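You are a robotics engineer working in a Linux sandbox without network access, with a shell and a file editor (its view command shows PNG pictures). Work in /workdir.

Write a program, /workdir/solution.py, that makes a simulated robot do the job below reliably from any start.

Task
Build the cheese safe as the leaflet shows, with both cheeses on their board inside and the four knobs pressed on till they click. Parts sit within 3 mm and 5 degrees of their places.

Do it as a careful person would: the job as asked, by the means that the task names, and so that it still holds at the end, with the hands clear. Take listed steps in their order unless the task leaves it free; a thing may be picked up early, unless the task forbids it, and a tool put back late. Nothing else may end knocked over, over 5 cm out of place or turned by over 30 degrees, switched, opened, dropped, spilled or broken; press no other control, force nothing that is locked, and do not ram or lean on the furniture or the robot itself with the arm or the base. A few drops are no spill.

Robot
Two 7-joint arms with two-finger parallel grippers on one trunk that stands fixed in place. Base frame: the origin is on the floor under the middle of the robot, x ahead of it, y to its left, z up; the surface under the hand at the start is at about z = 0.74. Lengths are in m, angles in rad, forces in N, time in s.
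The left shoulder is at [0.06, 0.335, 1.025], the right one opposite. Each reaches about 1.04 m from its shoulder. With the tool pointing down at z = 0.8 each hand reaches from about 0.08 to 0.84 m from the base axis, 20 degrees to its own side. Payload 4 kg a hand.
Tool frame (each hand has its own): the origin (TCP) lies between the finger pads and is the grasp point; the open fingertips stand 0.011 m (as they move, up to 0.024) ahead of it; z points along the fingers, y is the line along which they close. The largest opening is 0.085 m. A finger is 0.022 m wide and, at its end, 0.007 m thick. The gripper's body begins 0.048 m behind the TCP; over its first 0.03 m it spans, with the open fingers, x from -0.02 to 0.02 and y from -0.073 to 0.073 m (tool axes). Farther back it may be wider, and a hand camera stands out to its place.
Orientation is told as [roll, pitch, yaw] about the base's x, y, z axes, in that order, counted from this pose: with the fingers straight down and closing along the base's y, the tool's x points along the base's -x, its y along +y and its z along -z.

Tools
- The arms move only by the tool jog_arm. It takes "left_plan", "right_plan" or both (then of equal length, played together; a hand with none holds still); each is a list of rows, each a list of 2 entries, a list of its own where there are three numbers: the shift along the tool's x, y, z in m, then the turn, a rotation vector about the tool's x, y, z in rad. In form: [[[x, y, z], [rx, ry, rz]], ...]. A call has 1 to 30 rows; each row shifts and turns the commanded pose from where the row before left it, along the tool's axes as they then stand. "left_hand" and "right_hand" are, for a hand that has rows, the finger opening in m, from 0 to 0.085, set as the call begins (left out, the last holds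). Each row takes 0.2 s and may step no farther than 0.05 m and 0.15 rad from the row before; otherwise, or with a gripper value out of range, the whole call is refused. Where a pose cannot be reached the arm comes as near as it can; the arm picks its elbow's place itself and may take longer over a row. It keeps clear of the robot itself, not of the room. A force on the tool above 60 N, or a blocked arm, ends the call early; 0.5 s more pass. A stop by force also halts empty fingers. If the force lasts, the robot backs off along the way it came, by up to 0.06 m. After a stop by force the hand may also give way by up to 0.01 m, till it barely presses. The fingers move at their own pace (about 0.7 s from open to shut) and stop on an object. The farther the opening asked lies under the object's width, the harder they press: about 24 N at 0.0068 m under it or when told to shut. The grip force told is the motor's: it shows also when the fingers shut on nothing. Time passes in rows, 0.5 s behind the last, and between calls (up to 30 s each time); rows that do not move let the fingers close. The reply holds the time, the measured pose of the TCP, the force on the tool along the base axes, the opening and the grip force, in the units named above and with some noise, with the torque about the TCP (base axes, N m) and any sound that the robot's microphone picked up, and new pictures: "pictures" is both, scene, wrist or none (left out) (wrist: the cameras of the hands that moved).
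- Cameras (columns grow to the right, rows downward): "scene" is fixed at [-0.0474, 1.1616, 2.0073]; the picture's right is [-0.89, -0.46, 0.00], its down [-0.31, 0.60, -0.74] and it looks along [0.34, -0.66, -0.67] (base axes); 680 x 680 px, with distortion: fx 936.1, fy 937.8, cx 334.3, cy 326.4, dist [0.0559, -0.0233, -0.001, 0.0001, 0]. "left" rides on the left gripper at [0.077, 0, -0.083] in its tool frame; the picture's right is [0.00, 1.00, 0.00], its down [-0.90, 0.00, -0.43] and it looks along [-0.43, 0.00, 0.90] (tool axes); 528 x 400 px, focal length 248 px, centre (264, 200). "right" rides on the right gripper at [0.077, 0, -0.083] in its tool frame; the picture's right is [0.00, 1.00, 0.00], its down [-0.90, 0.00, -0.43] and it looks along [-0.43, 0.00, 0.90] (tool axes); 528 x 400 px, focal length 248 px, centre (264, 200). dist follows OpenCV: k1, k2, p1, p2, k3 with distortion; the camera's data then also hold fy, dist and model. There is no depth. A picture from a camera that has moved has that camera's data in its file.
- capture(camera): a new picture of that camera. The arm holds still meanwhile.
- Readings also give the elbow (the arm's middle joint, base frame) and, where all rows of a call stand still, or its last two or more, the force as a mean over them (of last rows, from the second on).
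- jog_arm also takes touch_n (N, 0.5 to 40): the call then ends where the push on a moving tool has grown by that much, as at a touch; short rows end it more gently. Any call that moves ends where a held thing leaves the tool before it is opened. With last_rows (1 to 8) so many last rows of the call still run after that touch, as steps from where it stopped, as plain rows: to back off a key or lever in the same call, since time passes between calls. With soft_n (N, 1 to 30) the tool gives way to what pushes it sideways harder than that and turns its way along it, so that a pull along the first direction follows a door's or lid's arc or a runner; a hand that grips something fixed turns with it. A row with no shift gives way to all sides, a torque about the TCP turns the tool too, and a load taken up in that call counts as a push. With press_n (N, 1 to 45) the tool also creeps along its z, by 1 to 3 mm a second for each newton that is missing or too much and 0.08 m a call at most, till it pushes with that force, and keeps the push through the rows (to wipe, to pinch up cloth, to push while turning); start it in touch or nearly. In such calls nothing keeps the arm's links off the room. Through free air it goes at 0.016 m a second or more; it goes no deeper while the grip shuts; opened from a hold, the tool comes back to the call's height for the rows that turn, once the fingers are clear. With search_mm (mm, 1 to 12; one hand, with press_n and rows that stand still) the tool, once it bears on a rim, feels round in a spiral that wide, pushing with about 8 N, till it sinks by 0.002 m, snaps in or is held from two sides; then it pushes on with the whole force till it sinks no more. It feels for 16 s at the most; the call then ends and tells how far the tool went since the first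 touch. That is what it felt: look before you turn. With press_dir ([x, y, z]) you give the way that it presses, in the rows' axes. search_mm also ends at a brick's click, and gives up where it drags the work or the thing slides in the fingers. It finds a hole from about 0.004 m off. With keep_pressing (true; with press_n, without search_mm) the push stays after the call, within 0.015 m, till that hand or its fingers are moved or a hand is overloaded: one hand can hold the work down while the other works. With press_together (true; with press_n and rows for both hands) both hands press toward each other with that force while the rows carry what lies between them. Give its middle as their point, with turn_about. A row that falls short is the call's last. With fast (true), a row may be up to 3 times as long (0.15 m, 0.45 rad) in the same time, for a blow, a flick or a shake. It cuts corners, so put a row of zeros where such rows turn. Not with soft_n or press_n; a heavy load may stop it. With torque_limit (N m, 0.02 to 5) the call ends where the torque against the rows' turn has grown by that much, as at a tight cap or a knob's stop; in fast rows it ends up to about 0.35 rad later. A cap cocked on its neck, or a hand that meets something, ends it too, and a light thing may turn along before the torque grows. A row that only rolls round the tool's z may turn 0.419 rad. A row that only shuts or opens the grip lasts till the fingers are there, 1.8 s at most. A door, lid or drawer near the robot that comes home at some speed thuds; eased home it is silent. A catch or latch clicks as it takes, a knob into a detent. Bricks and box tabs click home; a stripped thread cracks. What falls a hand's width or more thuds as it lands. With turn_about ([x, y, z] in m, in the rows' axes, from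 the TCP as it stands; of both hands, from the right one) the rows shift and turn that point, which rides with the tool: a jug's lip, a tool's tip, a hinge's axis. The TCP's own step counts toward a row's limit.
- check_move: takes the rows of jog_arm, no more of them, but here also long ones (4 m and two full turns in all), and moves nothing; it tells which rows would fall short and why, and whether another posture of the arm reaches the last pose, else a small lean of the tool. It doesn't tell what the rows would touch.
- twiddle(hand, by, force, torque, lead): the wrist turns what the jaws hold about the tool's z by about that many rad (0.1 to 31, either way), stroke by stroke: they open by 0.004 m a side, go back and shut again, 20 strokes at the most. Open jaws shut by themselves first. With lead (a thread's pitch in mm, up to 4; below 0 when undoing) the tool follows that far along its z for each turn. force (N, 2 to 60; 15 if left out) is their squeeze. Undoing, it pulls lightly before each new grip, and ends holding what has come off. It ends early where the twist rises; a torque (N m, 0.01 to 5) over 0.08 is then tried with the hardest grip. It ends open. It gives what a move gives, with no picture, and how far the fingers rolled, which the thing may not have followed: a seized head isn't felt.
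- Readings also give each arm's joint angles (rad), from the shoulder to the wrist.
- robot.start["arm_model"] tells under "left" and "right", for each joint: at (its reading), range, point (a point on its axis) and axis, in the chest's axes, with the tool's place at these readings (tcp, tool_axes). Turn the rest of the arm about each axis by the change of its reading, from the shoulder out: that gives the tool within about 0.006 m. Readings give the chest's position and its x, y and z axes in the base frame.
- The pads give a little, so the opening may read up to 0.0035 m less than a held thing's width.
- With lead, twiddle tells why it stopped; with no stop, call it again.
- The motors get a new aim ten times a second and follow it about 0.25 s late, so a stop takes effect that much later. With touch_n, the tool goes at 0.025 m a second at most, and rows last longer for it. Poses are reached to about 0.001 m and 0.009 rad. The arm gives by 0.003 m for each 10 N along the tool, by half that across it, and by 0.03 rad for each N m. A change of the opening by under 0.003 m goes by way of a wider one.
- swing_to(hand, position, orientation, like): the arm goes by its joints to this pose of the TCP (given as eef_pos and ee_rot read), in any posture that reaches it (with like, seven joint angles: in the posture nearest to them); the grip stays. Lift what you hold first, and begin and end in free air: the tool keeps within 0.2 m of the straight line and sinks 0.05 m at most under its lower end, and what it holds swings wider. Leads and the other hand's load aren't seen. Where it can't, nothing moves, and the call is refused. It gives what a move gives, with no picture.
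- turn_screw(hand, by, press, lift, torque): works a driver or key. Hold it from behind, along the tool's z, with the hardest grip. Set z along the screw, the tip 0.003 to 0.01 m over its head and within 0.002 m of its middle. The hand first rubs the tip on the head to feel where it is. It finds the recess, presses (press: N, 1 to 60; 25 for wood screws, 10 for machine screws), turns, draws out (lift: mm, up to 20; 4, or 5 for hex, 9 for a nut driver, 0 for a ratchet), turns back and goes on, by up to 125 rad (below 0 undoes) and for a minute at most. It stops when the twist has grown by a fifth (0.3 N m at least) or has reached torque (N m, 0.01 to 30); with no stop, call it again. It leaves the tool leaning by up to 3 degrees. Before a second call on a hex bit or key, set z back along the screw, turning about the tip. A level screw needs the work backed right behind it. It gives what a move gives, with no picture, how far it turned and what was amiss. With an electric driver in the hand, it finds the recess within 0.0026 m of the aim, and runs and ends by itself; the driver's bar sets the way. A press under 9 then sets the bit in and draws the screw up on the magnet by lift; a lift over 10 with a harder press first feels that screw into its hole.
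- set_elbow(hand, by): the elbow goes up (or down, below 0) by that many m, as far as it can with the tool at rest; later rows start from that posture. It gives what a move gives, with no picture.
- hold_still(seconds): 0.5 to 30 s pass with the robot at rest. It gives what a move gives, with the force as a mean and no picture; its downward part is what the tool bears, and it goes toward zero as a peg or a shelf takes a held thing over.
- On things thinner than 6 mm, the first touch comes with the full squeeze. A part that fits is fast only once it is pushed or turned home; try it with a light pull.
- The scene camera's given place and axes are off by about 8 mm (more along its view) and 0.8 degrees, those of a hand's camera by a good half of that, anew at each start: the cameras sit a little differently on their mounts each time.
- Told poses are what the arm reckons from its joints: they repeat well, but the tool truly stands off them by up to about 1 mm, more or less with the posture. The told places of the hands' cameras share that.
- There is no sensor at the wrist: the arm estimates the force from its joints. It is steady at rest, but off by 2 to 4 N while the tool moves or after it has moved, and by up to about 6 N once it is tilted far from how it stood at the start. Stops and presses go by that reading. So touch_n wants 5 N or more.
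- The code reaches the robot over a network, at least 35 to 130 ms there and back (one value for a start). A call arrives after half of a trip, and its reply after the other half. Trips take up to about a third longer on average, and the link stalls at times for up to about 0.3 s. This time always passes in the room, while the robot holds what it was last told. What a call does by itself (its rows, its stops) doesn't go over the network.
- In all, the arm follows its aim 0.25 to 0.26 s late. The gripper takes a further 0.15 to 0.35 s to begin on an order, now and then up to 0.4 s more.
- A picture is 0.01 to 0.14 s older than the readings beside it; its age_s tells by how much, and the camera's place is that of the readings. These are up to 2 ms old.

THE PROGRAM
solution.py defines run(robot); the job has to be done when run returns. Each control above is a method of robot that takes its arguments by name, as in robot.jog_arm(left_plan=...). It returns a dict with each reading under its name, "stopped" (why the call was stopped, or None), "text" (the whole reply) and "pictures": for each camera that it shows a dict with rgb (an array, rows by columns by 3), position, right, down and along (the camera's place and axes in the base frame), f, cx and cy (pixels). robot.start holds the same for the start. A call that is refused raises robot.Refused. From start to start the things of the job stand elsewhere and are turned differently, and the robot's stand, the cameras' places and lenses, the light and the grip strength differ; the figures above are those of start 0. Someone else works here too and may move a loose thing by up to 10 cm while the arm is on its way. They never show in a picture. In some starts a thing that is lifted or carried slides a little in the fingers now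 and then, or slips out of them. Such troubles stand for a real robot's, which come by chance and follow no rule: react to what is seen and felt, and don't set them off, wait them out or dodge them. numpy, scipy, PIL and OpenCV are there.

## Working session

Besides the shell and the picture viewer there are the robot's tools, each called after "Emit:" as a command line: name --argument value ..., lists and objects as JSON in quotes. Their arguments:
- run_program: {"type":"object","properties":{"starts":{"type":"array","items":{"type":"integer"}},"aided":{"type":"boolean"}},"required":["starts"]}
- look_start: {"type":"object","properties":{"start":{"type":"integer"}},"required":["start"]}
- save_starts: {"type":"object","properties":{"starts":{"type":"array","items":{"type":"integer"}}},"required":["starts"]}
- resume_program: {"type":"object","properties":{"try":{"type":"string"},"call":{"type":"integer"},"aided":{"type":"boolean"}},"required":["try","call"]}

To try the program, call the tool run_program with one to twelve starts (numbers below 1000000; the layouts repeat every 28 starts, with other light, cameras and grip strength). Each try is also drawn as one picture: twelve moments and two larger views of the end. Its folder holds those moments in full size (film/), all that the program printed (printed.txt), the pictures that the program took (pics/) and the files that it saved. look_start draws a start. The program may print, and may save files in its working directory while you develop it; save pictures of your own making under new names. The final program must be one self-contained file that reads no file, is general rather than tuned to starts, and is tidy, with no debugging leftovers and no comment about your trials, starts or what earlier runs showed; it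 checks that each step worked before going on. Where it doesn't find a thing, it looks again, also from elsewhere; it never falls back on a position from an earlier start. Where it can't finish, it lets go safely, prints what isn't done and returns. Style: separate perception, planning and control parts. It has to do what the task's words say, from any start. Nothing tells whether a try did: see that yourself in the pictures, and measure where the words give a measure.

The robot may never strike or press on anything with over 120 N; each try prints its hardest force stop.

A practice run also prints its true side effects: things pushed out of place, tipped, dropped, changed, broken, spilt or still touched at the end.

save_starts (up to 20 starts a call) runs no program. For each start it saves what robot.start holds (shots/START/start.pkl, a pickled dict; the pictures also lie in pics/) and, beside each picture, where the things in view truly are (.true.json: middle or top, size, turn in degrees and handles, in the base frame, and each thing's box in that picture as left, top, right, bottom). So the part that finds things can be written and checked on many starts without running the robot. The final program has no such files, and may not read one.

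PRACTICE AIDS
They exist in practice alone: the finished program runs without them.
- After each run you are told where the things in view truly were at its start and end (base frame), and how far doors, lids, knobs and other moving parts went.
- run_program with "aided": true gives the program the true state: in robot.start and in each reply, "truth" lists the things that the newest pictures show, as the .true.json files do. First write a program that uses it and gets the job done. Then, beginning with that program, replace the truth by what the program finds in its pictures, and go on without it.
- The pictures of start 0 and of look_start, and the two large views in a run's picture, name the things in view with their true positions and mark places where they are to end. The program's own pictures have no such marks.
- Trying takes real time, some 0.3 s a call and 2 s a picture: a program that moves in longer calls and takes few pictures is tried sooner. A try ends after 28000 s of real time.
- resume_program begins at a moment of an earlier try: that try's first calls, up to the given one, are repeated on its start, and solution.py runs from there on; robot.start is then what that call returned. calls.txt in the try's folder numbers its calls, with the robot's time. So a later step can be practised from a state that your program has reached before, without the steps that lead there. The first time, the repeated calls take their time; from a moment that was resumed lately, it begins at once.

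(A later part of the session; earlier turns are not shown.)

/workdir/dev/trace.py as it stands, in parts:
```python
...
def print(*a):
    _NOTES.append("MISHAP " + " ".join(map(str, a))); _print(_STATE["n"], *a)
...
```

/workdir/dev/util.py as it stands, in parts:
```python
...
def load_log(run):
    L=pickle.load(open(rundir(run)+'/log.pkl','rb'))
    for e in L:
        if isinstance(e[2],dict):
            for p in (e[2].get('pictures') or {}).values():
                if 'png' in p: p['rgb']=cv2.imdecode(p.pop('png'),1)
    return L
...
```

```bash
cd /workdir/dev; cat ins.sh; grep -n "REFUSED" ../runs/029_start*/notes.txt | cut -c1-260 | head -30; sed -n '/^17[0-9] /,/^190 /p' ../runs/029_start158/notes.txt | cut -c1-200 | head -50
```

```text
#!/bin/bash
# compact summary of insertions in runs
for d in "$@"; do echo "== $d"; python3 - "$d" <<'P'
import sys,re
out=[]
for l in open(f'/workdir/runs/{sys.argv[1]}/notes.txt'):
    l=l.rstrip()
    if l.startswith('PLAN'): w=l.split();out.append('\n'+w[1][:2]+' '+w[-5][0]+w[-3]+':')
    elif l.startswith('INSERT'):
        t=' '+re.sub(r'\s+',' ',l[l.index('['):])
        if out[-1]!=t: out.append(t)
    elif l.startswith('MISHAP'): out.append(' !'+l[7:70].replace('; looking again','').replace('; trying again','.'))
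    elif l.startswith(('VIA','FOUND','FAULT')): out.append(' {'+re.sub(r'\s+',' ',l)+'}')
    else:
        m=re.search(r'F\[.*, (.*?)\] w',l)
        if 'ch_mm' in l: out.append(' S')
        if 'heard' in l: out.append(' <'+re.search(r"heard: ([^']*)",l).group(1)+'>'+l.split()[0])
print(''.join(out).replace('\n',' | '))
P
done
../runs/029_start155/notes.txt:376:168 REFUSED it found no way there; nothing moved
../runs/029_start155/notes.txt:396:183 REFUSED it found no way there; nothing moved
../runs/029_start158/notes.txt:384:176 REFUSED it found no way there; nothing moved
../runs/029_start158/notes.txt:385:177 REFUSED it found no way there; nothing moved
../runs/029_start158/notes.txt:386:178 REFUSED it found no way there; nothing moved
../runs/029_start158/notes.txt:389:180 REFUSED it found no way there; nothing moved
../runs/029_start158/notes.txt:390:181 REFUSED it found no way there; nothing moved
../runs/029_start158/notes.txt:391:182 REFUSED it found no way there; nothing moved
../runs/029_start158/notes.txt:394:184 REFUSED it found no way there; nothing moved
../runs/029_start158/notes.txt:395:185 REFUSED it found no way there; nothing moved
../runs/029_start158/notes.txt:396:186 REFUSED it found no way there; nothing moved
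../runs/029_start161/notes.txt:555:249 REFUSED it found no way there; nothing moved
../runs/029_start161/notes.txt:556:250 REFUSED it found no way there; nothing moved
170 jog l t554 r6 p[0.4567, -0.0777, 0.8451] F[-3.4, 1.3, -0.8] w0.0056 g22.6 q3 -0.10 _hand=0  
171 jog r t556 r5 p[0.4427, -0.1604, 0.8661] F[0.4, -3.0, -0.9] w0.022 g0.0 q3 -1.09 _hand=0.022  
172 jog r t558 r8 p[0.4217, -0.2432, 0.8974] F[1.7, -2.3, -1.6] w0.022 g0.1 q3 -1.01   
173 jog r t560 r5 p[0.4211, -0.2425, 0.9899] F[0.3, -5.0, -0.8] w0.022 g0.1 q3 -1.15   
174 swi r t564 r0 p[0.36, -0.5599, 1.08] F[-0.1, 0.0, -0.8] w0.022 g0.2 q3 -0.04   
175 jog l t568 r12 p[0.4566, -0.0776, 1.0703] F[-1.4, 2.2, -2.8] w0.0056 g22.1 q3 -0.84   
176 REFUSED it found no way there; nothing moved
177 REFUSED it found no way there; nothing moved
178 REFUSED it found no way there; nothing moved
MISHAP the left arm refused a move: it found no way there; nothing moved; trying again
179 jog l t569 r2 p[0.4564, -0.0776, 1.075] F[-1.9, 0.0, -3.0] w0.0056 g22.3 q3 -0.93   
180 REFUSED it found no way there; nothing moved
181 REFUSED it found no way there; nothing moved
182 REFUSED it found no way there; nothing moved
MISHAP the left arm refused a move: it found no way there; nothing moved; trying again
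183 jog l t570 r2 p[0.4564, -0.0773, 1.08] F[-2.5, 0.7, -3.8] w0.0056 g22.2 q3 -1.02   
184 REFUSED it found no way there; nothing moved
185 REFUSED it found no way there; nothing moved
186 REFUSED it found no way there; nothing moved
MISHAP the left arm refused a move: it found no way there; nothing moved; trying again
187 jog l t572 r2 p[0.4562, -0.0777, 1.0856] F[-1.8, 2.0, -3.3] w0.0056 g21.6 q3 -1.11   
188 jog l t584 r16 p[0.4569, -0.0783, 0.7871] F[-2.1, 0.6, -1.8] w0.0056 g21.3 q3 -0.48 uch_n=6  
189 jog l t586 r5 p[0.4569, -0.0782, 0.7872] F[-2.0, 1.0, -2.7] w0.022 g0.1 q3 -0.48 _hand=0.022  
190 jog l t588 r6 p[0.4573, -0.0779, 0.883] F[-2.3, 1.4, -3.6] w0.022 g0.2 q3 -0.59 wrist  
```

```bash
cd /workdir/dev; cat > t_sw.py <<'E'
import sys; from util import load_log
import numpy as np
np.set_printoptions(precision=2, suppress=True, linewidth=200)
for run, ns in (('029_start158', range(174,180)), ('029_start161', range(247,254)), ('029_start155', (166,167,168,169,170,182,183,184,185))):
    L = load_log(run)
    for name, kw, o, n in L:
        if n in ns:
            if name == 'swing_to': print(run[-3:], n, 'swing', kw['hand'], np.array(kw['position']), np.array(kw['orientation']), np.array(kw['like']), o if isinstance(o, str) else 'ok')
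            if not isinstance(o, str):
                for s in ('left','right'): print('      ', s, np.array(o[s+'_eef_pos']), np.array(o[s+'_ee_rot']), np.array(o[s+'_joint angles']))
print(np.array(L[0][2]['arm_model']['left']['range']).T)
E
python t_sw.py
```

```text
158 174 swing right [ 0.36 -0.56  1.08] [0.   0.   2.54] [-0.66  0.16  0.    1.57  0.    1.41  0.06] ok
       left [ 0.46 -0.08  0.85] [-1.01  0.84  0.69] [ 0.3   0.96 -0.1   2.17 -2.2   1.14 -2.45]
       right [ 0.36 -0.56  1.08] [-0.01 -0.    2.54] [-0.69  0.16 -0.04  1.57  0.    1.41  0.05]
       left [ 0.46 -0.08  1.07] [-1.02  0.84  0.7 ] [-0.24  0.49 -0.84  2.08 -1.83  0.54 -3.06]
       right [ 0.36 -0.56  1.08] [-0.01 -0.    2.54] [-0.69  0.17 -0.04  1.57  0.    1.41  0.05]
158 176 swing left [ 0.67 -0.15  1.07] [-0.08 -0.53  0.03] [0.78 0.94 0.   0.43 0.32 1.35 2.35] it found no way there; nothing moved
158 177 swing left [ 0.57 -0.11  1.07] [ 0.92 -0.28 -3.09] [ 0.27  0.72 -0.42  1.25 -0.76  0.94 -0.36] it found no way there; nothing moved
158 178 swing left [ 0.51 -0.1   1.07] [-1.04 -0.88 -0.41] [ 0.01  0.6  -0.63  1.66 -1.3   0.74 -1.71] it found no way there; nothing moved
       left [ 0.46 -0.08  1.07] [-1.02  0.84  0.69] [-0.3   0.52 -0.93  2.07 -1.82  0.48 -3.06]
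       right [ 0.36 -0.56  1.08] [-0.01 -0.    2.54] [-0.69  0.16 -0.04  1.57  0.    1.41  0.05]
161 247 swing right [ 0.36 -0.56  1.08] [0.   0.   2.54] [-0.66  0.16  0.    1.57  0.    1.41  0.06] ok
       left [0.56 0.14 0.89] [-0.78 -0.2  -0.39] [-0.07  0.82 -0.02  1.46 -0.81  1.25 -2.19]
       right [ 0.36 -0.56  1.08] [0.   0.   2.54] [-0.62  0.16  0.04  1.57 -0.01  1.41  0.07]
       left [0.56 0.14 1.07] [-0.78 -0.2  -0.39] [-0.06  0.62  0.01  1.22 -0.77  1.57 -2.5 ]
       right [ 0.36 -0.56  1.08] [0.   0.   2.54] [-0.62  0.16  0.04  1.57 -0.01  1.41  0.07]
161 249 swing left [ 0.55 -0.26  1.07] [-0.06 -0.73  0.16] [1.13 1.01 0.   0.39 0.68 1.45 1.89] it found no way there; nothing moved
161 250 swing left [ 0.56 -0.06  1.07] [ 0.05 -0.    2.91] [ 0.54  0.81  0.    0.81 -0.05  1.51 -0.3 ] it found no way there; nothing moved
161 251 swing left [0.56 0.04 1.07] [-0.06 -0.42 -1.92] [ 0.24  0.72  0.    1.01 -0.41  1.54 -1.4 ] ok
       left [0.56 0.04 1.07] [-0.06 -0.42 -1.92] [ 0.24  0.71 -0.16  0.84 -0.31  1.65 -1.59]
       right [ 0.36 -0.56  1.08] [0.   0.   2.54] [-0.62  0.16  0.04  1.57 -0.01  1.41  0.07]
161 252 swing left [ 0.56 -0.06  1.07] [ 0.05 -0.    2.91] [ 0.54  0.81  0.    0.81 -0.05  1.51 -0.3 ] ok
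       left [ 0.56 -0.05  1.07] [ 0.05 -0.02  2.96] [ 0.65  0.88  0.11  0.42 -0.14  1.84 -0.44]
       right [ 0.36 -0.56  1.08] [0.   0.   2.54] [-0.62  0.16  0.04  1.57 -0.01  1.41  0.07]
161 253 swing left [ 0.55 -0.26  1.07] [-0.06 -0.73  0.16] [1.13 1.01 0.   0.39 0.68 1.45 1.89] ok
       left [ 0.55 -0.26  1.07] [-0.06 -0.73  0.16] [1.14 1.02 0.06 0.37 0.62 1.47 1.91]
       right [ 0.36 -0.56  1.08] [0.   0.   2.54] [-0.62  0.16  0.04  1.57 -0.01  1.41  0.07]
       left [0.36 0.56 1.08] [ 0.    0.   -2.54] [-0.67  0.16 -0.01  1.57  0.    1.41  0.06]
       right [ 0.62 -0.24  0.85] [ 0.26 -0.01 -1.65] [-0.23  0.79 -0.73  1.61  0.87  0.81  0.62]
       left [0.36 0.56 1.08] [ 0.    0.   -2.54] [-0.67  0.16 -0.01  1.57  0.    1.41  0.06]
       right [ 0.62 -0.24  1.07] [ 0.26 -0.   -1.65] [-0.29  0.6  -0.93  1.22  0.62  1.34  0.91]
155 168 swing right [ 0.51 -0.16  1.07] [-1.03 -1.34  2.18] [-0.32  0.52  0.    2.19 -1.62  1.42 -0.24] it found no way there; nothing moved
155 169 swing right [ 0.57 -0.2   1.07] [-0.8  -0.24 -2.76] [-0.3   0.56 -0.46  1.7  -0.5   1.38  0.34] ok
       left [0.36 0.56 1.08] [ 0.    0.   -2.54] [-0.67  0.16 -0.01  1.57  0.    1.41  0.06]
       right [ 0.57 -0.2   1.07] [-0.8  -0.25 -2.77] [-0.33  1.   -0.87  0.71 -0.1   1.91 -0.09]
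155 170 swing right [ 0.51 -0.16  1.07] [-1.03 -1.34  2.18] [-0.32  0.52  0.    2.19 -1.62  1.42 -0.24] ok
       left [0.36 0.56 1.08] [ 0.    0.   -2.54] [-0.67  0.16 -0.01  1.57  0.    1.41  0.06]
       right [ 0.51 -0.16  1.07] [-1.02 -1.33  2.18] [-0.33  0.52 -0.02  2.19 -1.61  1.4  -0.24]
       left [ 0.55 -0.09  1.07] [-1.    1.33  0.18] [ 0.17  0.96 -0.1   1.14 -1.32  1.6   2.31]
       right [ 0.36 -0.56  1.08] [0.   0.   2.54] [-0.64  0.16  0.02  1.57 -0.    1.41  0.06]
155 183 swing left [ 0.62 -0.13  1.07] [ 0.1  -0.34 -1.6 ] [ 0.59  0.91  0.    0.41 -0.23  1.55 -2.17] it found no way there; nothing moved
155 184 swing left [ 0.58 -0.11  1.07] [ 0.82 -0.09  2.68] [ 0.38  0.94 -0.05  0.78 -0.77  1.57  0.07] ok
       left [ 0.58 -0.11  1.07] [ 0.82 -0.09  2.68] [ 0.34  1.14 -0.27  0.2  -0.6   1.84 -0.2 ]
       right [ 0.36 -0.56  1.08] [0.   0.   2.54] [-0.64  0.16  0.02  1.57 -0.    1.41  0.06]
155 185 swing left [ 0.62 -0.13  1.07] [ 0.1  -0.34 -1.6 ] [ 0.59  0.91  0.    0.41 -0.23  1.55 -2.17] ok
       left [ 0.62 -0.13  1.07] [ 0.1  -0.34 -1.59] [ 0.59  0.91  0.02  0.41 -0.25  1.55 -2.17]
       right [ 0.36 -0.56  1.08] [0.   0.   2.54] [-0.64  0.16  0.02  1.57 -0.    1.41  0.06]
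[[-3.05 -2.2  -3.05  0.03 -3.05 -2.04 -3.05]
 [ 3.05  2.2   3.05  2.53  3.05  2.04  3.05]]
```

```bash
cd /workdir/dev; ./ins.sh 029_start156 | cut -c1-3000; grep -n "caught on a post" ../runs/029_start156/notes.txt | head; 
```

```text
== 029_start156
 {FAULTS {'random': [2, 1, 7, 16], 'knob 2': 'drop', 'long panel 1': 'drop', 'roof 1': 'slide'}} | bo r0: [-0.3 0.1 0.5] | ch r0: [ 0.9 -0.3 0.9] | ch r0: [0.2 0.1 0.5] | po r0: [ 0.5 -0.4 0.6] | po r0: [0.5 0.7 0.3] | po r0: [-0.2 0.4 0.1] | po r0: [-0.2 -0.3 -0. ] | sh r0: [1.2 0.3 0.9] | sh r0: [0.4 0.5 0.5] | lo r0: {FAULT drop at 6/14} <thud>164 !the long panel fell out of the fingers {FOUND long panel True [ 0.617 -0.292 0.758] tilt 68 fallen True holder None} | lo l45: {VIA base [ 0.6 -0.236 0.769] tilt 0.0 giver right pitch 0 cost 1.27h5 pinch -1 at [0.57 0.1 0.86]} !the long panel slipped out {FOUND long panel True [ 0.616 -0.293 0.758] tilt 68 fallen True holder None} | lo l45: {VIA base [ 0.6 -0.236 0.769] tilt 0.0 giver right pitch 0 cost 1.29h5 pinch -1 at [0.6 0.11 0.84]} !the long panel slipped out {FOUND long panel True [ 0.617 -0.297 0.758] tilt 70 fallen True holder None} | lo l45: {VIA base [ 0.6 -0.236 0.769] tilt 0.0 giver right pitch 0 cost 1.21h5 pinch -1 at [0.6 0.11 0.84]} !the long panel slipped out {FOUND long panel True [ 0.617 -0.297 0.758] tilt 71 fallen True holder None} | lo l45: {VIA base [ 0.6 -0.236 0.769] tilt 0.0 giver right pitch 0 cost 1.22h5 pinch -1 at [0.57 0.1 0.86]} !the long panel slipped out {FOUND long panel True [ 0.616 -0.3 0.758] tilt 70 fallen True holder None} | lo l45: {VIA base [ 0.6 -0.236 0.769] tilt 0.0 giver right pitch 0 cost 1.28h5 pinch -1 at [0.57 0.1 0.86]} !the long panel slipped out {FOUND long panel True [ 0.615 -0.301 0.757] tilt 71 fallen True holder None}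 | lo l45: {VIA base [ 0.6 -0.236 0.769] tilt 0.0 giver right pitch 0 cost 1.31h5 pinch -1 at [0.57 0.1 0.86]} !the long panel slipped out {FOUND long panel True [ 0.614 -0.302 0.757] tilt 74 fallen True holder None} {FOUND knob True [0.692 0.245 0.753] tilt 0 fallen False holder None} | lo l45: {VIA base [ 0.6 -0.236 0.769] tilt 0.0 giver right pitch 0 cost 1.36h5 pinch -1 at [0.6 0.11 0.84]} !the fingers missed the long panel {FOUND long panel True [ 0.615 -0.3 0.755] tilt 75 fallen True holder None} | lo l45: {VIA base [ 0.6 -0.236 0.769] tilt 0.0 giver right pitch -90 cost 1.48h25 pinch 1 at [0.53 0.08 0.83]} !the long panel caught on a post. !the long panel can't be put in {FOUND long panel True [ 0.603 -0.237 0.879] tilt 21 fallen True holder None} !giving up on a long panel !not in place: long panel, long panel, roof, knob, knob, knob, k
767:MISHAP the long panel caught on a post; trying again
```

```bash
cd /workdir/dev; sed -n 715,830p ../runs/029_start156/notes.txt | cut -c1-190
```

```text
     fit long panel+0 v1 0.59/127 d[ 1.8 -0.4  2.1] r[-111.   44.   -4.]
     HOLD d[ 1.9 -0.7 -0.6] r[-111.   47.   -4.]
373 jog r t1224 r2 p[0.485, 0.1124, 0.8919] F[2.8, -1.4, -4.2] w0.0112 g23.8 q3 -0.86   
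374 swi l t1227 r0 p[0.5614, 0.1924, 0.9571] F[-1.3, -0.3, 0.7] w0.0852 g0.2 q3 -0.02   
375 jog l t1229 r2 p[0.5653, 0.1755, 0.94] F[-0.6, -1.0, -0.2] w0.022 g0.1 q3 -0.04 uch_n=7 _hand=0.022 wrist  
     fit long panel+0 v1 0.53/80 d[-2.1  3.3  1.8] r[-1. -1. -4.]
376 jog l t1232 r3 p[0.5723, 0.1324, 0.8962] F[-1.2, -0.6, 1.9] w0.022 g0.0 q3 -0.08 uch_n=7 _hand=0.022 wrist  
     fit long panel+0 v1 0.47/39 d[ 0.  -0.1  0.1] r[-1. -0. -2.]
377 jog l t1234 r6 p[0.5722, 0.1325, 0.8962] F[-1.3, -0.5, 1.4] w0.006 g27.1 q3 -0.09 _hand=0  
378 jog r t1236 r5 p[0.4852, 0.1124, 0.892] F[0.1, -0.3, -4.8] w0.0176 g0.1 q3 -0.86 _hand=0.018  
379 jog r t1238 r8 p[0.4624, 0.0517, 0.9544] F[1.3, 0.7, -3.2] w0.0176 g0.1 q3 -0.78   
380 jog r t1239 r2 p[0.4617, 0.0516, 0.9903] F[0.9, 1.3, -0.7] w0.0176 g0.1 q3 -0.62   
381 swi r t1246 r0 p[0.3598, -0.5601, 1.0801] F[3.1, -1.2, -2.5] w0.0176 g0.1 q3 -0.07   
382 jog l t1251 r23 p[0.5904, -0.2383, 1.0105] F[-1.1, -0.8, -0.5] w0.006 g26.9 q3 1.21 wrist  
     TRUE [1. 0. 4.] tilt 1
383 swi r t1258 r0 p[0.6, -0.4165, 1.0288] F[1.5, -0.9, -5.0] w0.0176 g0.0 q3 -0.05   
     fit base+9 v1 0.66/447 d[-1.7  0.8 -0.2] r[-0.  0.  1.]
     fit base+9 v1 0.65/441 d[-1.8  0.7 -0.1] r[-0.  1.  1.]
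     fit post+0 v1 0.49/45 d[-0.1 -1.7 -0. ] r[  5.   0. -31.]
     fit post+0 v1 0.59/59 d[ 0.4 -0.2  0. ] r[ 2.  3. -8.]
384 jog r t1259 r1 p[0.6001, -0.4165, 1.0285] F[1.2, -0.7, -4.1] w0.0176 g0.1 q3 -0.05 wrist  
     fit base+9 v1 0.70/821 d[ 2.9  0.1 -0.1] r[ 0.  0. -0.]
     fit long panel+0 v2 0.62/219 d[ 0.2 -1.1  1.8] r[ -5. -12.   2.]
     HOLD d[ 0.5 -1.1  1.3] r[ -5. -16.   2.]
385 jog l t1262 r3 p[0.5881, -0.2407, 0.9774] F[-2.8, -1.1, 0.5] w0.006 g26.4 q3 1.21 uch_n=8 wrist  
     TRUE [ 1. -0.  4.] tilt 0
     fit base+9 v1 0.68/460 d[-0.  -0.3  0.1] r[-0. -0.  2.]
     fit base+9 v1 0.68/459 d[-0.  -0.3  0.1] r[-0. -0.  2.]
     fit post+0 v1 0.61/21 d[ 0. -0. -0.] r[-2. -0.  6.]
     fit post+0 v1 0.67/60 d[ 0.1 -0.2  0.1] r[1. 5. 9.]
386 jog r t1262 r1 p[0.6, -0.4166, 1.0286] F[1.6, 0.7, -5.8] w0.0176 g0.0 q3 -0.05 wrist  
     fit base+9 v1 0.68/616 d[ 3.   0.5 -0.9] r[-0.  0. -1.]
     fit long panel+0 v2 0.66/220 d[ 0.2 -0.1  0.5] r[ 1. -5.  1.]
     HOLD d[ 0.7 -1.2  1.8] r[ -4. -21.   4.]
387 jog l t1265 r3 p[0.5873, -0.241, 0.9525] F[-1.0, -0.5, -0.8] w0.006 g26.2 q3 1.20 uch_n=8 wrist  
     TRUE [2. 1. 4.] tilt 0
     fit base+9 v1 0.71/488 d[ 0.2  0.1 -0. ] r[-1.  0.  1.]
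     fit base+9 v1 0.71/488 d[ 0.2  0.1 -0. ] r[-1.  0.  1.]
     fit post+0 v1 0.46/17 d[ 0.1  0.1 -0. ] r[0. 0. 5.]
     fit post+0 v1 0.68/78 d[ 0.2 -0.2  0.1] r[1. 4. 6.]
388 jog r t1266 r1 p[0.6, -0.4166, 1.0286] F[3.6, 2.1, -4.5] w0.0176 g0.1 q3 -0.05 wrist  
     fit base+9 v1 0.62/636 d[ 2.8  0.2 -0.3] r[-0.  0. -0.]
     fit long panel+0 v2 0.64/216 d[-0.1  0.3  0.6] r[-2.  1.  0.]
     HOLD d[ 0.6 -0.9  2.4] r[ -5. -21.   4.]
389 jog l t1267 r2 p[0.5872, -0.2411, 0.9526] F[-0.6, -1.0, -0.2] w0.006 g26.4 q3 1.20   
390 jog l t1268 r2 p[0.5873, -0.241, 0.953] F[-2.5, -1.1, -1.5] w0.006 g26.3 q3 1.21   
391 jog l t1270 r2 p[0.5884, -0.2402, 0.9437] F[-0.6, -1.3, 2.4] w0.006 g26.4 q3 1.20 uch_n=7 wrist  
     TRUE [-1.  1.  1.] tilt 6
392 jog r t1270 r1 p[0.6, -0.4165, 1.0286] F[2.6, 0.3, -3.1] w0.0176 g0.0 q3 -0.05 wrist  
     fit base+9 v1 0.54/682 d[ 2.4 -0.6  0.3] r[ 0.  0. -1.]
     fit long panel+0 v2 0.38/217 d[-1.3 -0.3 -0.2] r[ 2. -5.  0.]
     HOLD d[ 1.2 -1.2  2.4] r[  -5. -132.    3.]
MISHAP the long panel caught on a post; trying again
393 jog l t1272 r5 p[0.5868, -0.2417, 0.9754] F[-3.1, -1.3, -0.7] w0.006 g26.7 q3 1.25   
394 jog l t1274 r4 p[0.586, -0.2414, 1.0179] F[-2.9, -1.3, -0.1] w0.006 g26.4 q3 1.30 wrist  
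     TRUE [-1.  1.  1.] tilt 0
     fit base+9 v1 0.70/322 d[-0.4 -0.2 -0.1] r[ 0.  1. -1.]
     fit base+9 v1 0.70/322 d[-0.4 -0.2 -0.1] r[ 0.  1. -2.]
     fit post+0 v1 0.00/0 d[0. 0. 0.] r[ 0.  0. -0.]
     fit post+0 v1 0.67/14 d[ 0.3  0.4 -0.1] r[-3.  3. 19.]
395 jog r t1275 r1 p[0.6, -0.4166, 1.0286] F[2.0, 1.7, -4.8] w0.0176 g0.1 q3 -0.05 wrist  
     fit base+9 v1 0.71/868 d[3.  0.4 0.1] r[-0. -0. -1.]
     fit long panel+0 v2 0.60/221 d[-1.3  0.3 -0.6] r[-1. -4. -0.]
     HOLD d[-0.1 -0.9  1.8] r[  -6. -137.    3.]
396 jog l t1280 r11 p[0.5894, -0.2399, 0.9338] F[-0.6, -1.0, -1.4] w0.006 g26.6 q3 1.27 uch_n=6 stopped in row 6 (left hand): TOUCH 
397 jog l t1281 r5 p[0.5882, -0.2404, 0.9346] F[-2.0, -2.1, -1.5] w0.022 g0.0 q3 1.26 _hand=0.022  
398 jog l t1283 r4 p[0.5887, -0.24, 0.9911] F[-2.3, -0.5, -1.6] w0.022 g0.0 q3 1.26 wrist  
MISHAP the long panel can't be put in; looking again
399 swi r t1289 r0 p[0.36, -0.5601, 1.0801] F[2.2, -1.5, -1.4] w0.0176 g0.0 q3 0.04   
400 swi l t1295 r0 p[0.3596, 0.5605, 1.0803] F[-1.1, 0.3, 0.5] w0.022 g0.2 q3 0.03   
401 jog r t1300 r14 p[0.6396, -0.2038, 1.0801] F[1.0, -0.4, -2.9] w0.0848 g0.1 q3 -0.36 _hand=0.085  
402 jog r t1304 r4 p[0.6394, -0.2039, 0.9939] F[1.8, -0.2, 0.1] w0.0848 g0.0 q3 -0.36 uch_n=12 wrist  
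403 swi r t1308 r0 p[0.6395, -0.2685, 0.9937] F[0.4, -0.7, -2.5] w0.0848 g0.1 q3 -0.00   
404 jog r t1309 r3 p[0.6395, -0.2684, 0.9935] F[1.3, -0.1, -2.1] w0.0848 g0.1 q3 -0.00 _hand=0.085  
405 jog r t1310 r2 p[0.6395, -0.2684, 0.9936] F[0.9, 0.7, -2.2] w0.0848 g0.1 q3 -0.00 uch_n=12 wrist  
406 jog r t1316 r25 p[0.5692, -0.1983, 0.9937] F[3.0, -3.0, -0.2] w0.0848 g0.1 q3 -0.69 _hand=0.085  
407 jog r t1316 r2 p[0.5692, -0.1983, 0.9936] F[3.4, -2.2, -0.6] w0.0848 g0.1 q3 -0.68 uch_n=12 wrist  
408 swi r t1329 r0 p[0.5695, -0.2748, 0.9931] F[1.6, -1.0, -1.7] w0.0848 g0.0 q3 -0.03   
409 jog r t1330 r3 p[0.5694, -0.2748, 0.9931] F[1.1, -1.7, -1.5] w0.0848 g0.1 q3 -0.03 _hand=0.085  
410 jog r t1331 r2 p[0.5694, -0.2748, 0.9931] F[1.1, -1.9, -1.9] w0.0848 g0.1 q3 -0.03 uch_n=12 wrist  
FOUND long panel True [ 0.603 -0.237  0.879] tilt 21 fallen True holder None
MISHAP giving up on a long panel
411 swi r t1348 r0 p[0.3601, -0.5603, 1.0797] F[3.5, 0.0, -1.9] w0.0848 g0.1 q3 -0.01   
MISHAP not in place: long panel, long panel, roof, knob, knob, knob, knob
```

```bash
cd /workdir/dev; sed -n 1,375p src/30_perception.py
```

```text
# ======================================================================================
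# Perception
# ======================================================================================

# Each material as soft ranges of hue (degrees), saturation and value, with the table's colour as the standard.
TABLE_COLOUR = np.array([1.0, 0.85, 0.42])
MATERIALS = {
    "table": ((37, 40, 55, 60), (0.2, 0.3, 1, 2), (0.2, 0.35, 9, 10)),
    "dark": ((-60, -40, 26, 34), (0.03, 0.1, 1, 2), (0.03, 0.08, 0.65, 0.95)),
    "light": ((18, 24, 38, 41), (0.15, 0.25, 1, 2), (0.45, 0.7, 9, 10)),
    "grey": ((15, 22, 38, 41), (0.1, 0.2, 1, 2), (0.1, 0.25, 0.85, 1.1)),
    "green": ((50, 60, 170, 190), (0.05, 0.12, 1, 2), (0.03, 0.1, 9, 10)),
    "white": ((-170, -150, 70, 110), (-2, -1, 0.2, 0.4), (0.45, 0.7, 9, 10)),
}
LOOKS_ALIKE = {"dark": {"dark", "grey", None}, "light": {"light", "grey", "dark", None}, "green": {"green"}, "white": {"white"}}

# How far a thing may be from where it is thought to be: shifts, then turns, along a frame's axes.
ON_TABLE = np.array([6 * MM, 6 * MM, 0.5 * MM, 3e-3, 3e-3, 5 * DEG])
UNMOVED = np.array([1.5 * MM, 1.5 * MM, 0.5 * MM, 3e-3, 3e-3, 0.5 * DEG])
SEATED = np.array([0.7 * MM, 0.7 * MM, 0.5 * MM, 6e-3, 6e-3, 2 * DEG])
ASKEW = np.array([3 * MM, 3 * MM, 3 * MM, 0.04, 0.04, 4 * DEG])
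ROUGHLY = np.array([9 * MM, 9 * MM, 7 * MM, 4e-3, 4e-3, 3 * DEG])
HELD = np.array([1 * MM, 0.7 * MM, 0.7 * MM, 5e-3, 8e-3, 5e-3])
ROLLED = np.array([1 * MM, 0.7 * MM, 1 * MM, 0.06, 0.02, 5e-3])
SUNK = np.array([3 * MM, 0.7 * MM, 3 * MM, 8e-3, 0.015, 5e-3])
SLID = np.array([3 * MM, 0.7 * MM, 3 * MM, 8e-3, 0.05, 5e-3])
OTHER_ARM = np.array([2.5 * MM, 2.5 * MM, 2.5 * MM, 2e-3, 2e-3, 4e-3])
MOUNT = np.array([5 * MM, 5 * MM, 9 * MM, 9e-3, 9e-3, 9e-3])

# The shares of a thing's outline on edges at which it is gone, may be there, is likely to be, and surely is.
GONE, FOUND, LIKELY, SURE = 0.3, 0.4, 0.5, 0.62


def sample(image, pixels):
    """The image at a two-dimensional array of pixel places."""
    return cv2.remap(image, pixels.astype(np.float32), None, cv2.INTER_LINEAR, borderMode=cv2.BORDER_REPLICATE)


class Camera:
    """What is learnt of a hand camera: how it sits off its told place, and its colour cast."""

    def __init__(self):
        self.mount = np.eye(4)
        self.balance = None

    def balance_on(self, rgb):
        red, green, blue = colours = rgb[::4, ::4].reshape(-1, 3).T
        yellow = (blue < 0.62 * green) & (red < 1.32 * green) & (red > 0.95 * green) & (green > 50)
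        if not yellow.any():
            raise Mishap("the table isn't in sight")
        self.balance = (TABLE_COLOUR / np.median(colours[:, yellow], axis=1)).astype(np.float32)


class View:
    """A picture of a hand camera, with the place it was taken from and the fingers that stand in it."""

    def __init__(self, picture, camera, tool, opening):
        self.rgb = picture["rgb"].astype(np.float32)
        self.camera, self.tool, self.hand = camera, tool, finger_boxes(opening)
        axes = np.array([picture["right"], picture["down"], picture["along"]]).T
        self.told = pose(picture["position"], turn(turn_vector(axes)))
        self.focal, self.middle = picture["f"], np.array([picture["cx"], picture["cy"]]) - 0.5
        self.size = np.array(self.rgb.shape[1::-1])
        if camera.balance is None:
            camera.balance_on(self.rgb)

    @property
    def pose(self):
        return self.told @ self.camera.mount

    @property
    def eye(self):
        return self.pose[:3, 3]

    def project(self, points):
        local = apply(inverse(self.pose), points)
        return local[..., :2] / np.maximum(local[..., 2:], MM) * self.focal + self.middle

    def rays(self, pixels):
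        return np.insert((pixels - self.middle) / self.focal, 2, 1, axis=-1) @ self.pose[:3, :3].T

    def meet(self, pixels, z):
        """Where the rays through some pixels come down to a height."""
        rays = self.rays(pixels)
        return self.eye + rays * ((z - self.eye[2]) / np.minimum(rays[..., 2], -1e-3))[..., None]

    def framed(self, pixels):
        return ((pixels > 2) & (pixels < self.size - 3)).all(axis=-1)

    def shows(self, points, things=()):
        """Which points lie in the picture with neither the hand nor one of the things before them."""
        seen = self.framed(self.project(points))
        for frame, boxes, grow in [(self.tool, self.hand, MM)] + [(t.pose, t.shape.boxes, -0.2 * MM) for t in things]:
            into = inverse(frame)
            seen[seen] = ~blocked(boxes, apply(into, points[seen]), apply(into, self.eye), grow)
        return seen

    def pixels(self, step=1):
        """A grid over the picture."""
        return np.stack(np.meshgrid(*[np.arange(step // 2, side, step) for side in self.size]), -1)

    def depths(self, things):
        """For each pixel, how far along the view the nearest of the things is."""
        pixels = self.pixels(2)
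        rays, nearest = self.rays(pixels).reshape(-1, 3), 9.0
        for thing in things:
            ahead = crossings(thing.shape.boxes, apply(inverse(thing.pose), self.eye), rays @ thing.pose[:3, :3])
            nearest = np.minimum(nearest, ahead.min(axis=1))
        return cv2.resize(nearest.reshape(pixels.shape[:2]), tuple(self.size), interpolation=cv2.INTER_NEAREST)

    def open_pixels(self, things, materials=None):
        """1 where the picture is taken up neither by the hand nor by the things, or those of their solids that are
        of certain materials."""
        pixels = self.pixels(4)
        seen = self.shows(self.eye + self.rays(pixels).reshape(-1, 3) * 0.2).reshape(pixels.shape[:2])
        mask = np.ones(self.size[::-1], np.float32)
        solids = [(material, apply(thing.pose, cloud)) for thing in things for material, cloud in thing.shape.clouds]
        for material, cloud in sorted(solids, key=lambda solid: solid[1][:, 2].max()):
            ahead = cloud[(cloud - self.eye) @ self.pose[:3, 2] > 0.02]
            if len(ahead):
                hull = cv2.convexHull(self.project(ahead).round().astype(np.int32))
                cv2.fillConvexPoly(mask, hull, int(materials is not None and material not in materials))
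        return cv2.erode(mask * cv2.resize(seen.astype(np.float32), tuple(self.size)), np.ones((5, 5)))

    @cached_property
    def materials(self):
        """For each material, how much each pixel looks like it."""
        balanced = cv2.GaussianBlur(self.rgb, (0, 0), 0.7) * self.camera.balance
        hue, saturation, value = cv2.split(cv2.cvtColor(balanced, cv2.COLOR_RGB2HSV))
        channels = (np.where(hue > 190, hue - 360, hue), saturation, value)
        return {name: np.prod([np.interp(channel, limits, (0, 1, 1, 0)) for channel, limits in zip(channels, ranges)],
                              axis=0).astype(np.float32) for name, ranges in MATERIALS.items()}


class Chart:
    """The materials that some views show in level planes over a rectangle, leaving out the known things."""

    CELL = 3 * MM

    def __init__(self, views, low, high, known=()):
        self.views = [(view, view.open_pixels(known)) for view in views]
        self.grid = np.stack(np.meshgrid(*[np.arange(a, b, self.CELL) for a, b in zip(low, high)]), -1)

    def layer(self, material, z):
        total, weight = 0, 0.3
        for view, open_pixels in self.views:
            pixels = view.project(np.insert(self.grid, 2, z, axis=-1))
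            seen = view.framed(pixels) * sample(open_pixels, pixels)
            total, weight = total + seen * sample(view.materials[material], pixels), weight + seen
        return (total / weight).astype(np.float32)

    def table(self, z):
        """The outline of the table top: the rectangle that is turned so that the yellow ends sharply at its sides."""
        yellow = self.grid[ndimage.binary_opening(self.layer("table", z) > 0.5, iterations=2)]

        def sides(yaw):
            axes, bins = turn(yaw * Z)[:2, :2], np.arange(-2, 2, MM)
            counts = ndimage.gaussian_filter1d([np.histogram(values, bins)[0] / 1 for values in (yellow @ axes).T], 4)
            low, high = np.array([bins[np.flatnonzero(row > 0.3 * row.max())[[0, -1]]] for row in counts]).T
            return np.sum(np.diff(counts) ** 2), rectangle(*(high - low), *(high + low) / 2) @ axes.T

        return max(map(sides, np.arange(-6, 6, 0.25) * DEG), key=lambda found: found[0])[1].astype(np.float32)

    def stencils(self, things):
        """For each material and height: plus on the top faces of the things, minus on a band round them."""
        half = int(max(np.abs(thing.skin[:, :2]).max() for thing in things) / self.CELL) + 6
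        faces = []
        for thing in things:
            for index, (material, box) in enumerate(zip(thing.shape.materials, thing.shape.boxes)):
                square = index < thing.shape.squares
                points = apply(thing.pose, box_corners(box) if square else thing.shape.hoops)
                hull = cv2.convexHull(np.round((points[:, :2] / self.CELL + half) * 16).astype(np.int32))
                mask = cv2.fillConvexPoly(np.zeros((2 * half + 1, 2 * half + 1), np.uint8), hull, 1, shift=4)
                height = points[:, 2].max() - (0 if square else np.ptp(points[:, 2]) / 3)
                faces.append((material, round(height, 3), mask))
        stencils = {}
        for key in {face[:2] for face in faces if face[0]}:
            own = np.max([mask for *face, mask in faces if tuple(face) == key], axis=0)
            above = np.max([mask * (z > key[1]) for _, z, mask in faces], axis=0)
            inside, band = own > above, cv2.dilate(own, np.ones((9, 9))) > own
            if inside.any():
                stencils[key] = (inside / inside.sum() - band / band.sum()).astype(np.float32)
        return stencils

    def search(self, things, yaws):
        """The places that suit a group of things which stands round the z axis: (score, move), the best first."""
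        layers, scores = {}, []
        for yaw in yaws:
            stencils = self.stencils([thing.moved(upright(yaw=yaw)) for thing in things])
            layers.update({key: self.layer(*key) for key in stencils if key not in layers})
            scores.append(np.mean([cv2.filter2D(layers[key], -1, stencil, borderType=cv2.BORDER_CONSTANT)
                                   for key, stencil in stencils.items()], axis=0))
        best, which = np.max(scores, axis=0), np.argmax(scores, axis=0)
        peaks = map(tuple, np.argwhere((best == ndimage.maximum_filter(best, 9)) & (best > 0.15)))
        places = [(best[at], upright(*self.grid[at], 0, yaws[which[at]])) for at in peaks]
        return sorted(places, key=lambda place: -place[0])


class Clues:
    """How much each pixel of a view speaks for a thing: by its colour, and by edges that no known thing accounts for."""

    WAYS = 8

    def __init__(self, bench, thing, view):
        known, material = bench.besides(thing), thing.shape.materials[0]
        self.view, self.maps = view, {}
        self.depths = (view.depths(known) + 4 * MM) * (view.open_pixels(bench.named("leaflet")) > 0.5)
        ground = view.meet(view.pixels(), bench.height)[..., :2] - bench.outline.mean(axis=0)
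        sides = np.roll(bench.outline, 1, axis=0) - bench.outline
        on_table = (np.abs(ground @ unit(sides).T) < np.linalg.norm(sides, axis=1) / 2 - 12 * MM).all(axis=2)
        own, telling = view.materials[material], view.open_pixels(known, LOOKS_ALIKE[material]) * on_table
        self.colour = (own * (0.15 + 0.85 * telling) - 0.6 * (1 - own)).astype(np.float32)
        self.lines = self.new_lines(known, on_table & (self.depths > 0))
        self.leads = (np.maximum(self.colour - 0.2, 0) * (self.depths > 0)
                      + own * cv2.blur(np.max(self.lines, axis=0), (9, 9)) + 1e-9)

    def new_lines(self, known, wanted):
        """The edge pixels that lie on no outline of a known thing, in one map for each way that they may run."""
        smooth = cv2.GaussianBlur(self.view.rgb, (0, 0), 1.1)
        across, down = cv2.Sobel(smooth, -1, 1, 0), cv2.Sobel(smooth, -1, 0, 1)
        lines = cv2.Canny(across.astype(np.int16), down.astype(np.int16), 24, 48, L2gradient=True) * wanted
        cv2.polylines(lines, Edges(self.view, known, (), 0).strokes.round().astype(np.int32), False, 0, 4)
        doubled = np.angle(-np.sum((across + 1j * down) ** 2, axis=2))
        return [((np.cos(doubled - 2 * np.pi * way / self.WAYS) > 0.7) & (lines > 0)).astype(np.float32)
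                for way in range(self.WAYS)]

    def blurred(self, blur):
        """The colour map and the line maps for a thing that is off by some pixels; crowded lines count for less."""
        if blur not in self.maps:
            near = [np.minimum(2.5 * blur * cv2.GaussianBlur(lines, (0, 0), blur), 1) for lines in self.lines]
            self.maps[blur] = np.array([cv2.GaussianBlur(self.colour, (0, 0), blur),
                                        *[lines - cv2.GaussianBlur(lines, (0, 0), 4 + 2 * blur) for lines in near]])
        return self.maps[blur]

    def read(self, points, directions, blur):
        """The colour clue at some points, or the line clue for edges through them; zero where they are hidden."""
        view, frame = self.view, self.view.pose.astype(np.float32)
        x, y, depth = np.moveaxis((points - frame[:3, 3]) @ frame[:3, :3], -1, 0)
        x, y = x / np.maximum(depth, MM), y / np.maximum(depth, MM)
        column, row = (np.clip(at * view.focal + middle + 0.5, 0, side - 1).astype(int)
                       for at, middle, side in zip((x, y), view.middle.tolist(), view.size.tolist()))
        layer = 0
        if directions is not None:
            right, down, along = np.moveaxis(directions @ frame[:3, :3], -1, 0)
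            layer = 1 + np.round(np.arctan2(down - y * along, right - x * along) / np.pi * self.WAYS).astype(int) % self.WAYS
        return self.blurred(blur)[layer, row, column] * (depth < self.depths[row, column])


class Swarm:
    """Searches some views for a thing in any pose."""

    def __init__(self, bench, thing, views):
        self.floor, self.shape = bench.height, thing.shape
        self.random = np.random.default_rng(0)
        self.clues = [Clues(bench, thing, view) for view in views]
        self.paint = self.random.permutation(self.shape.paint) - self.shape.centre
        self.edges = self.random.permutation(self.shape.edges) - np.r_[self.shape.centre, 0, 0, 0]

    def scores(self, rotations, centres, blur, count=None):
        """How much the views speak for the thing, for each rotation and place of its centre, by so many samples."""
        def turned_by(vectors):
            return (rotations.reshape(-1, 3) @ vectors[:count].T).reshape(len(rotations), 3, -1).swapaxes(1, 2).astype(np.float32)

        centres = centres[:, None].astype(np.float32)
        paint, edges, ways = turned_by(self.paint) + centres, turned_by(self.edges[:, :3]) + centres, turned_by(self.edges[:, 3:])
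        return sum(clues.read(paint, None, blur).mean(axis=1) + 3 * clues.read(edges, ways, blur).sum(axis=1) / max(edges.shape[1], 1)
                   for clues in self.clues)

    def credit(self, place):
        return self.scores(place[None, :3, :3], apply(place, self.shape.centre)[None], 1.5)[0]

    def above_table(self, rotations, centres):
        hull = self.shape.hoops[::3] if self.shape.symmetry == 0 else box_corners(self.shape.boxes[0])
        lowest = self.floor - (rotations[:, 2] @ (hull - self.shape.centre).T).min(axis=1)
        return np.c_[centres[:, :2], np.maximum(centres[:, 2], lowest)]

    def scatter(self, clues, count):
        """Random poses, most of them low and with a level edge, that put some of the paint on a promising pixel."""
        random, view, weights = self.random, clues.view, clues.leads.ravel().astype(float)
        chosen = random.choice(len(weights), count, p=weights / weights.sum())
        hits = view.meet(np.c_[chosen % view.size[0], chosen // view.size[0]], self.floor + 0.18 * random.random(count) ** 2.5)
        quarters = np.c_[random.integers(2, size=count), random.integers(4, size=count), 4 * random.random(count)]
        askew = random.normal(size=(count, 3)) * random.choice((0, 0, 0.2), (count, 1))
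        quarters[:, 1] += random.random(count) * (random.random(count) < 0.5)
        rotations = (Rotation.from_rotvec(askew) * Rotation.from_euler("zxz", quarters * np.pi / 2)).as_matrix()
        spots = random.choice(self.paint, count)
        return rotations, self.above_table(rotations, hits - np.einsum("nij,nj->ni", rotations, spots))

    def distinct(self, rotations, centres, scores, count, distance):
        """The indices of the best few poses of which no two are alike."""
        spreads = rotations * self.shape.size ** 2 @ rotations.swapaxes(1, 2) / (4 * self.shape.size.max())
        order = np.argsort(-scores)[:6000]
        traits, kept = np.c_[centres, spreads.reshape(-1, 9)][order], []
        while len(order) and len(kept) < count:
            kept.append(order[0])
            apart = np.linalg.norm(traits - traits[0], axis=1) > distance
            order, traits = order[apart], traits[apart]
        return kept

    def search(self):
        """The poses that suit the views best."""
        shares = np.sqrt([clues.leads.sum() for clues in self.clues])
        counts = shares / shares.sum() * (250000 if self.shape.symmetry else 30000)
        seeds = [self.scatter(clues, int(count) + 1) for clues, count in zip(self.clues, counts)]
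        rotations, centres = map(np.concatenate, zip(*seeds))
        scores = np.concatenate([self.scores(rotations[at:at + 9999], centres[at:at + 9999], 5, 16)
                                 for at in range(0, len(centres), 9999)])
        for spread, blur, count in ((9, 5, 400), (7, 4, 300), (5, 3, 200), (4, 3, 100), (3, 2, 50), (2, 1.5, 30)):
            best = self.distinct(rotations, centres, scores, count, 10 * MM)
            rotations, centres = rotations[best], centres[best]
            for _ in range(3):
                rotations, centres = np.repeat(rotations, 24, axis=0), np.repeat(centres, 24, axis=0)
                steps = self.random.normal(size=(len(centres), 6)) * spread * MM * (np.arange(len(centres)) % 24 > 0)[:, None]
                rotations = rotations @ Rotation.from_rotvec(steps[:, 3:] / self.shape.radii / 2).as_matrix()
                centres = self.above_table(rotations, centres + steps[:, :3] / 2)
                scores = self.scores(rotations, centres, blur, 48)
                best = scores.reshape(-1, 24).argmax(axis=1) + np.arange(0, len(scores), 24)
                rotations, centres, scores = rotations[best], centres[best], scores[best]
        return [pose(centres[index], rotations[index]) @ pose(-self.shape.centre)
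                for index in self.distinct(rotations, centres, scores, 5, 12 * MM) if scores[index] > 0.4 * scores.max()]

    def guises(self, place):
        """The poses at a place that the colours can't tell apart."""
        if self.shape.symmetry:
            ends = [place] if self.shape.reversible else [place, place @ self.shape.flip]
            return [end @ upright(yaw=quarter * np.pi / 2) for end in ends for quarter in range(4 if self.shape is POST else 1)]
        attitudes = [np.eye(3), turn(np.pi * X), *[turn(yaw * DEG * Z) @ turn(85 * DEG * X) for yaw in range(0, 360, 24)]]
        return [place] + [pose(apply(place, self.shape.centre), attitude) @ pose(-self.shape.centre) for attitude in attitudes]


class Edges:
    """The edges that a view should show of some things, and the picture's contrast across each sample of them."""

    STEP = 0.5

    def __init__(self, view, things, others, reach):
        self.view = view
        rows = [np.empty((0, 6))]
        for thing in things:
            local = thing.shape.outline(apply(inverse(thing.pose), view.eye))
            points = apply(thing.pose, local[:, :3])
            seen = view.shows(points, [other for other in (*things, *others) if other is not thing])
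            rows.append(np.c_[points, local[:, 3:] @ thing.pose[:3, :3].T][seen])
        self.points, directions = np.hsplit(np.vstack(rows), 2)
        pixels = view.project(self.points)
        along = unit(view.project(self.points + 1e-4 * directions) - pixels)
        self.strokes = view.project(self.points[:, None] + np.array([-5 * MM, 5 * MM])[:, None] * directions[:, None])
        across = along[:, ::-1] * (-1, 1)
        self.slopes = np.stack([np.sum((view.project(self.points + 1e-5 * axis) - pixels) * across, axis=1) / 1e-5
                                for axis in (X, Y, Z)], axis=1)
        self.offsets = np.arange(-np.ceil(reach) - 1, np.ceil(reach) + 1.1, self.STEP)
        self.contrast = np.zeros((len(pixels), len(self.offsets)))
        if len(pixels):
            lines = pixels[:, None] + self.offsets[:, None] * across[:, None]
            colours = sum(sample(view.rgb, lines + shift * along[:, None]) for shift in (-1.5, -0.5, 0.5, 1.5)) / 4
            change = ndimage.gaussian_filter1d(colours, 1.2, axis=1, order=1) / self.STEP
            self.contrast = np.linalg.norm(change, axis=2) * view.framed(lines)
        self.crests = np.zeros_like(self.contrast)
        left, middle, right = self.contrast[:, :-2], self.contrast[:, 1:-1], self.contrast[:, 2:]
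        self.crests[:, 1:-1] = ((middle >= left) & (middle > right)) * middle ** 2 / (middle ** 2 + 8 ** 2)

    def jacobian(self, frame):
        """How the samples move across their edges, in pixels, as the things shift and turn along a frame's axes."""
        return np.c_[self.slopes @ frame[:3, :3], np.cross(self.points - frame[:3, 3], self.slopes) @ frame[:3, :3]]

    def nearest(self, expected, width):
        """For each sample the offset of the best edge near the expected offset, and how far it is trusted."""
        trust = self.crests * np.exp(-0.5 * ((self.offsets - expected[:, None]) / width) ** 2)
        rows, index = np.arange(len(trust)), np.clip(trust.argmax(axis=1), 1, len(self.offsets) - 2)
        left, middle, right = (self.contrast[rows, index + step] for step in (-1, 0, 1))
        fine = np.clip(0.5 * (left - right) / np.minimum(left - 2 * middle + right, -1e-9), -1, 1)
        return self.offsets[index] + self.STEP * fine, trust[rows, index]
```

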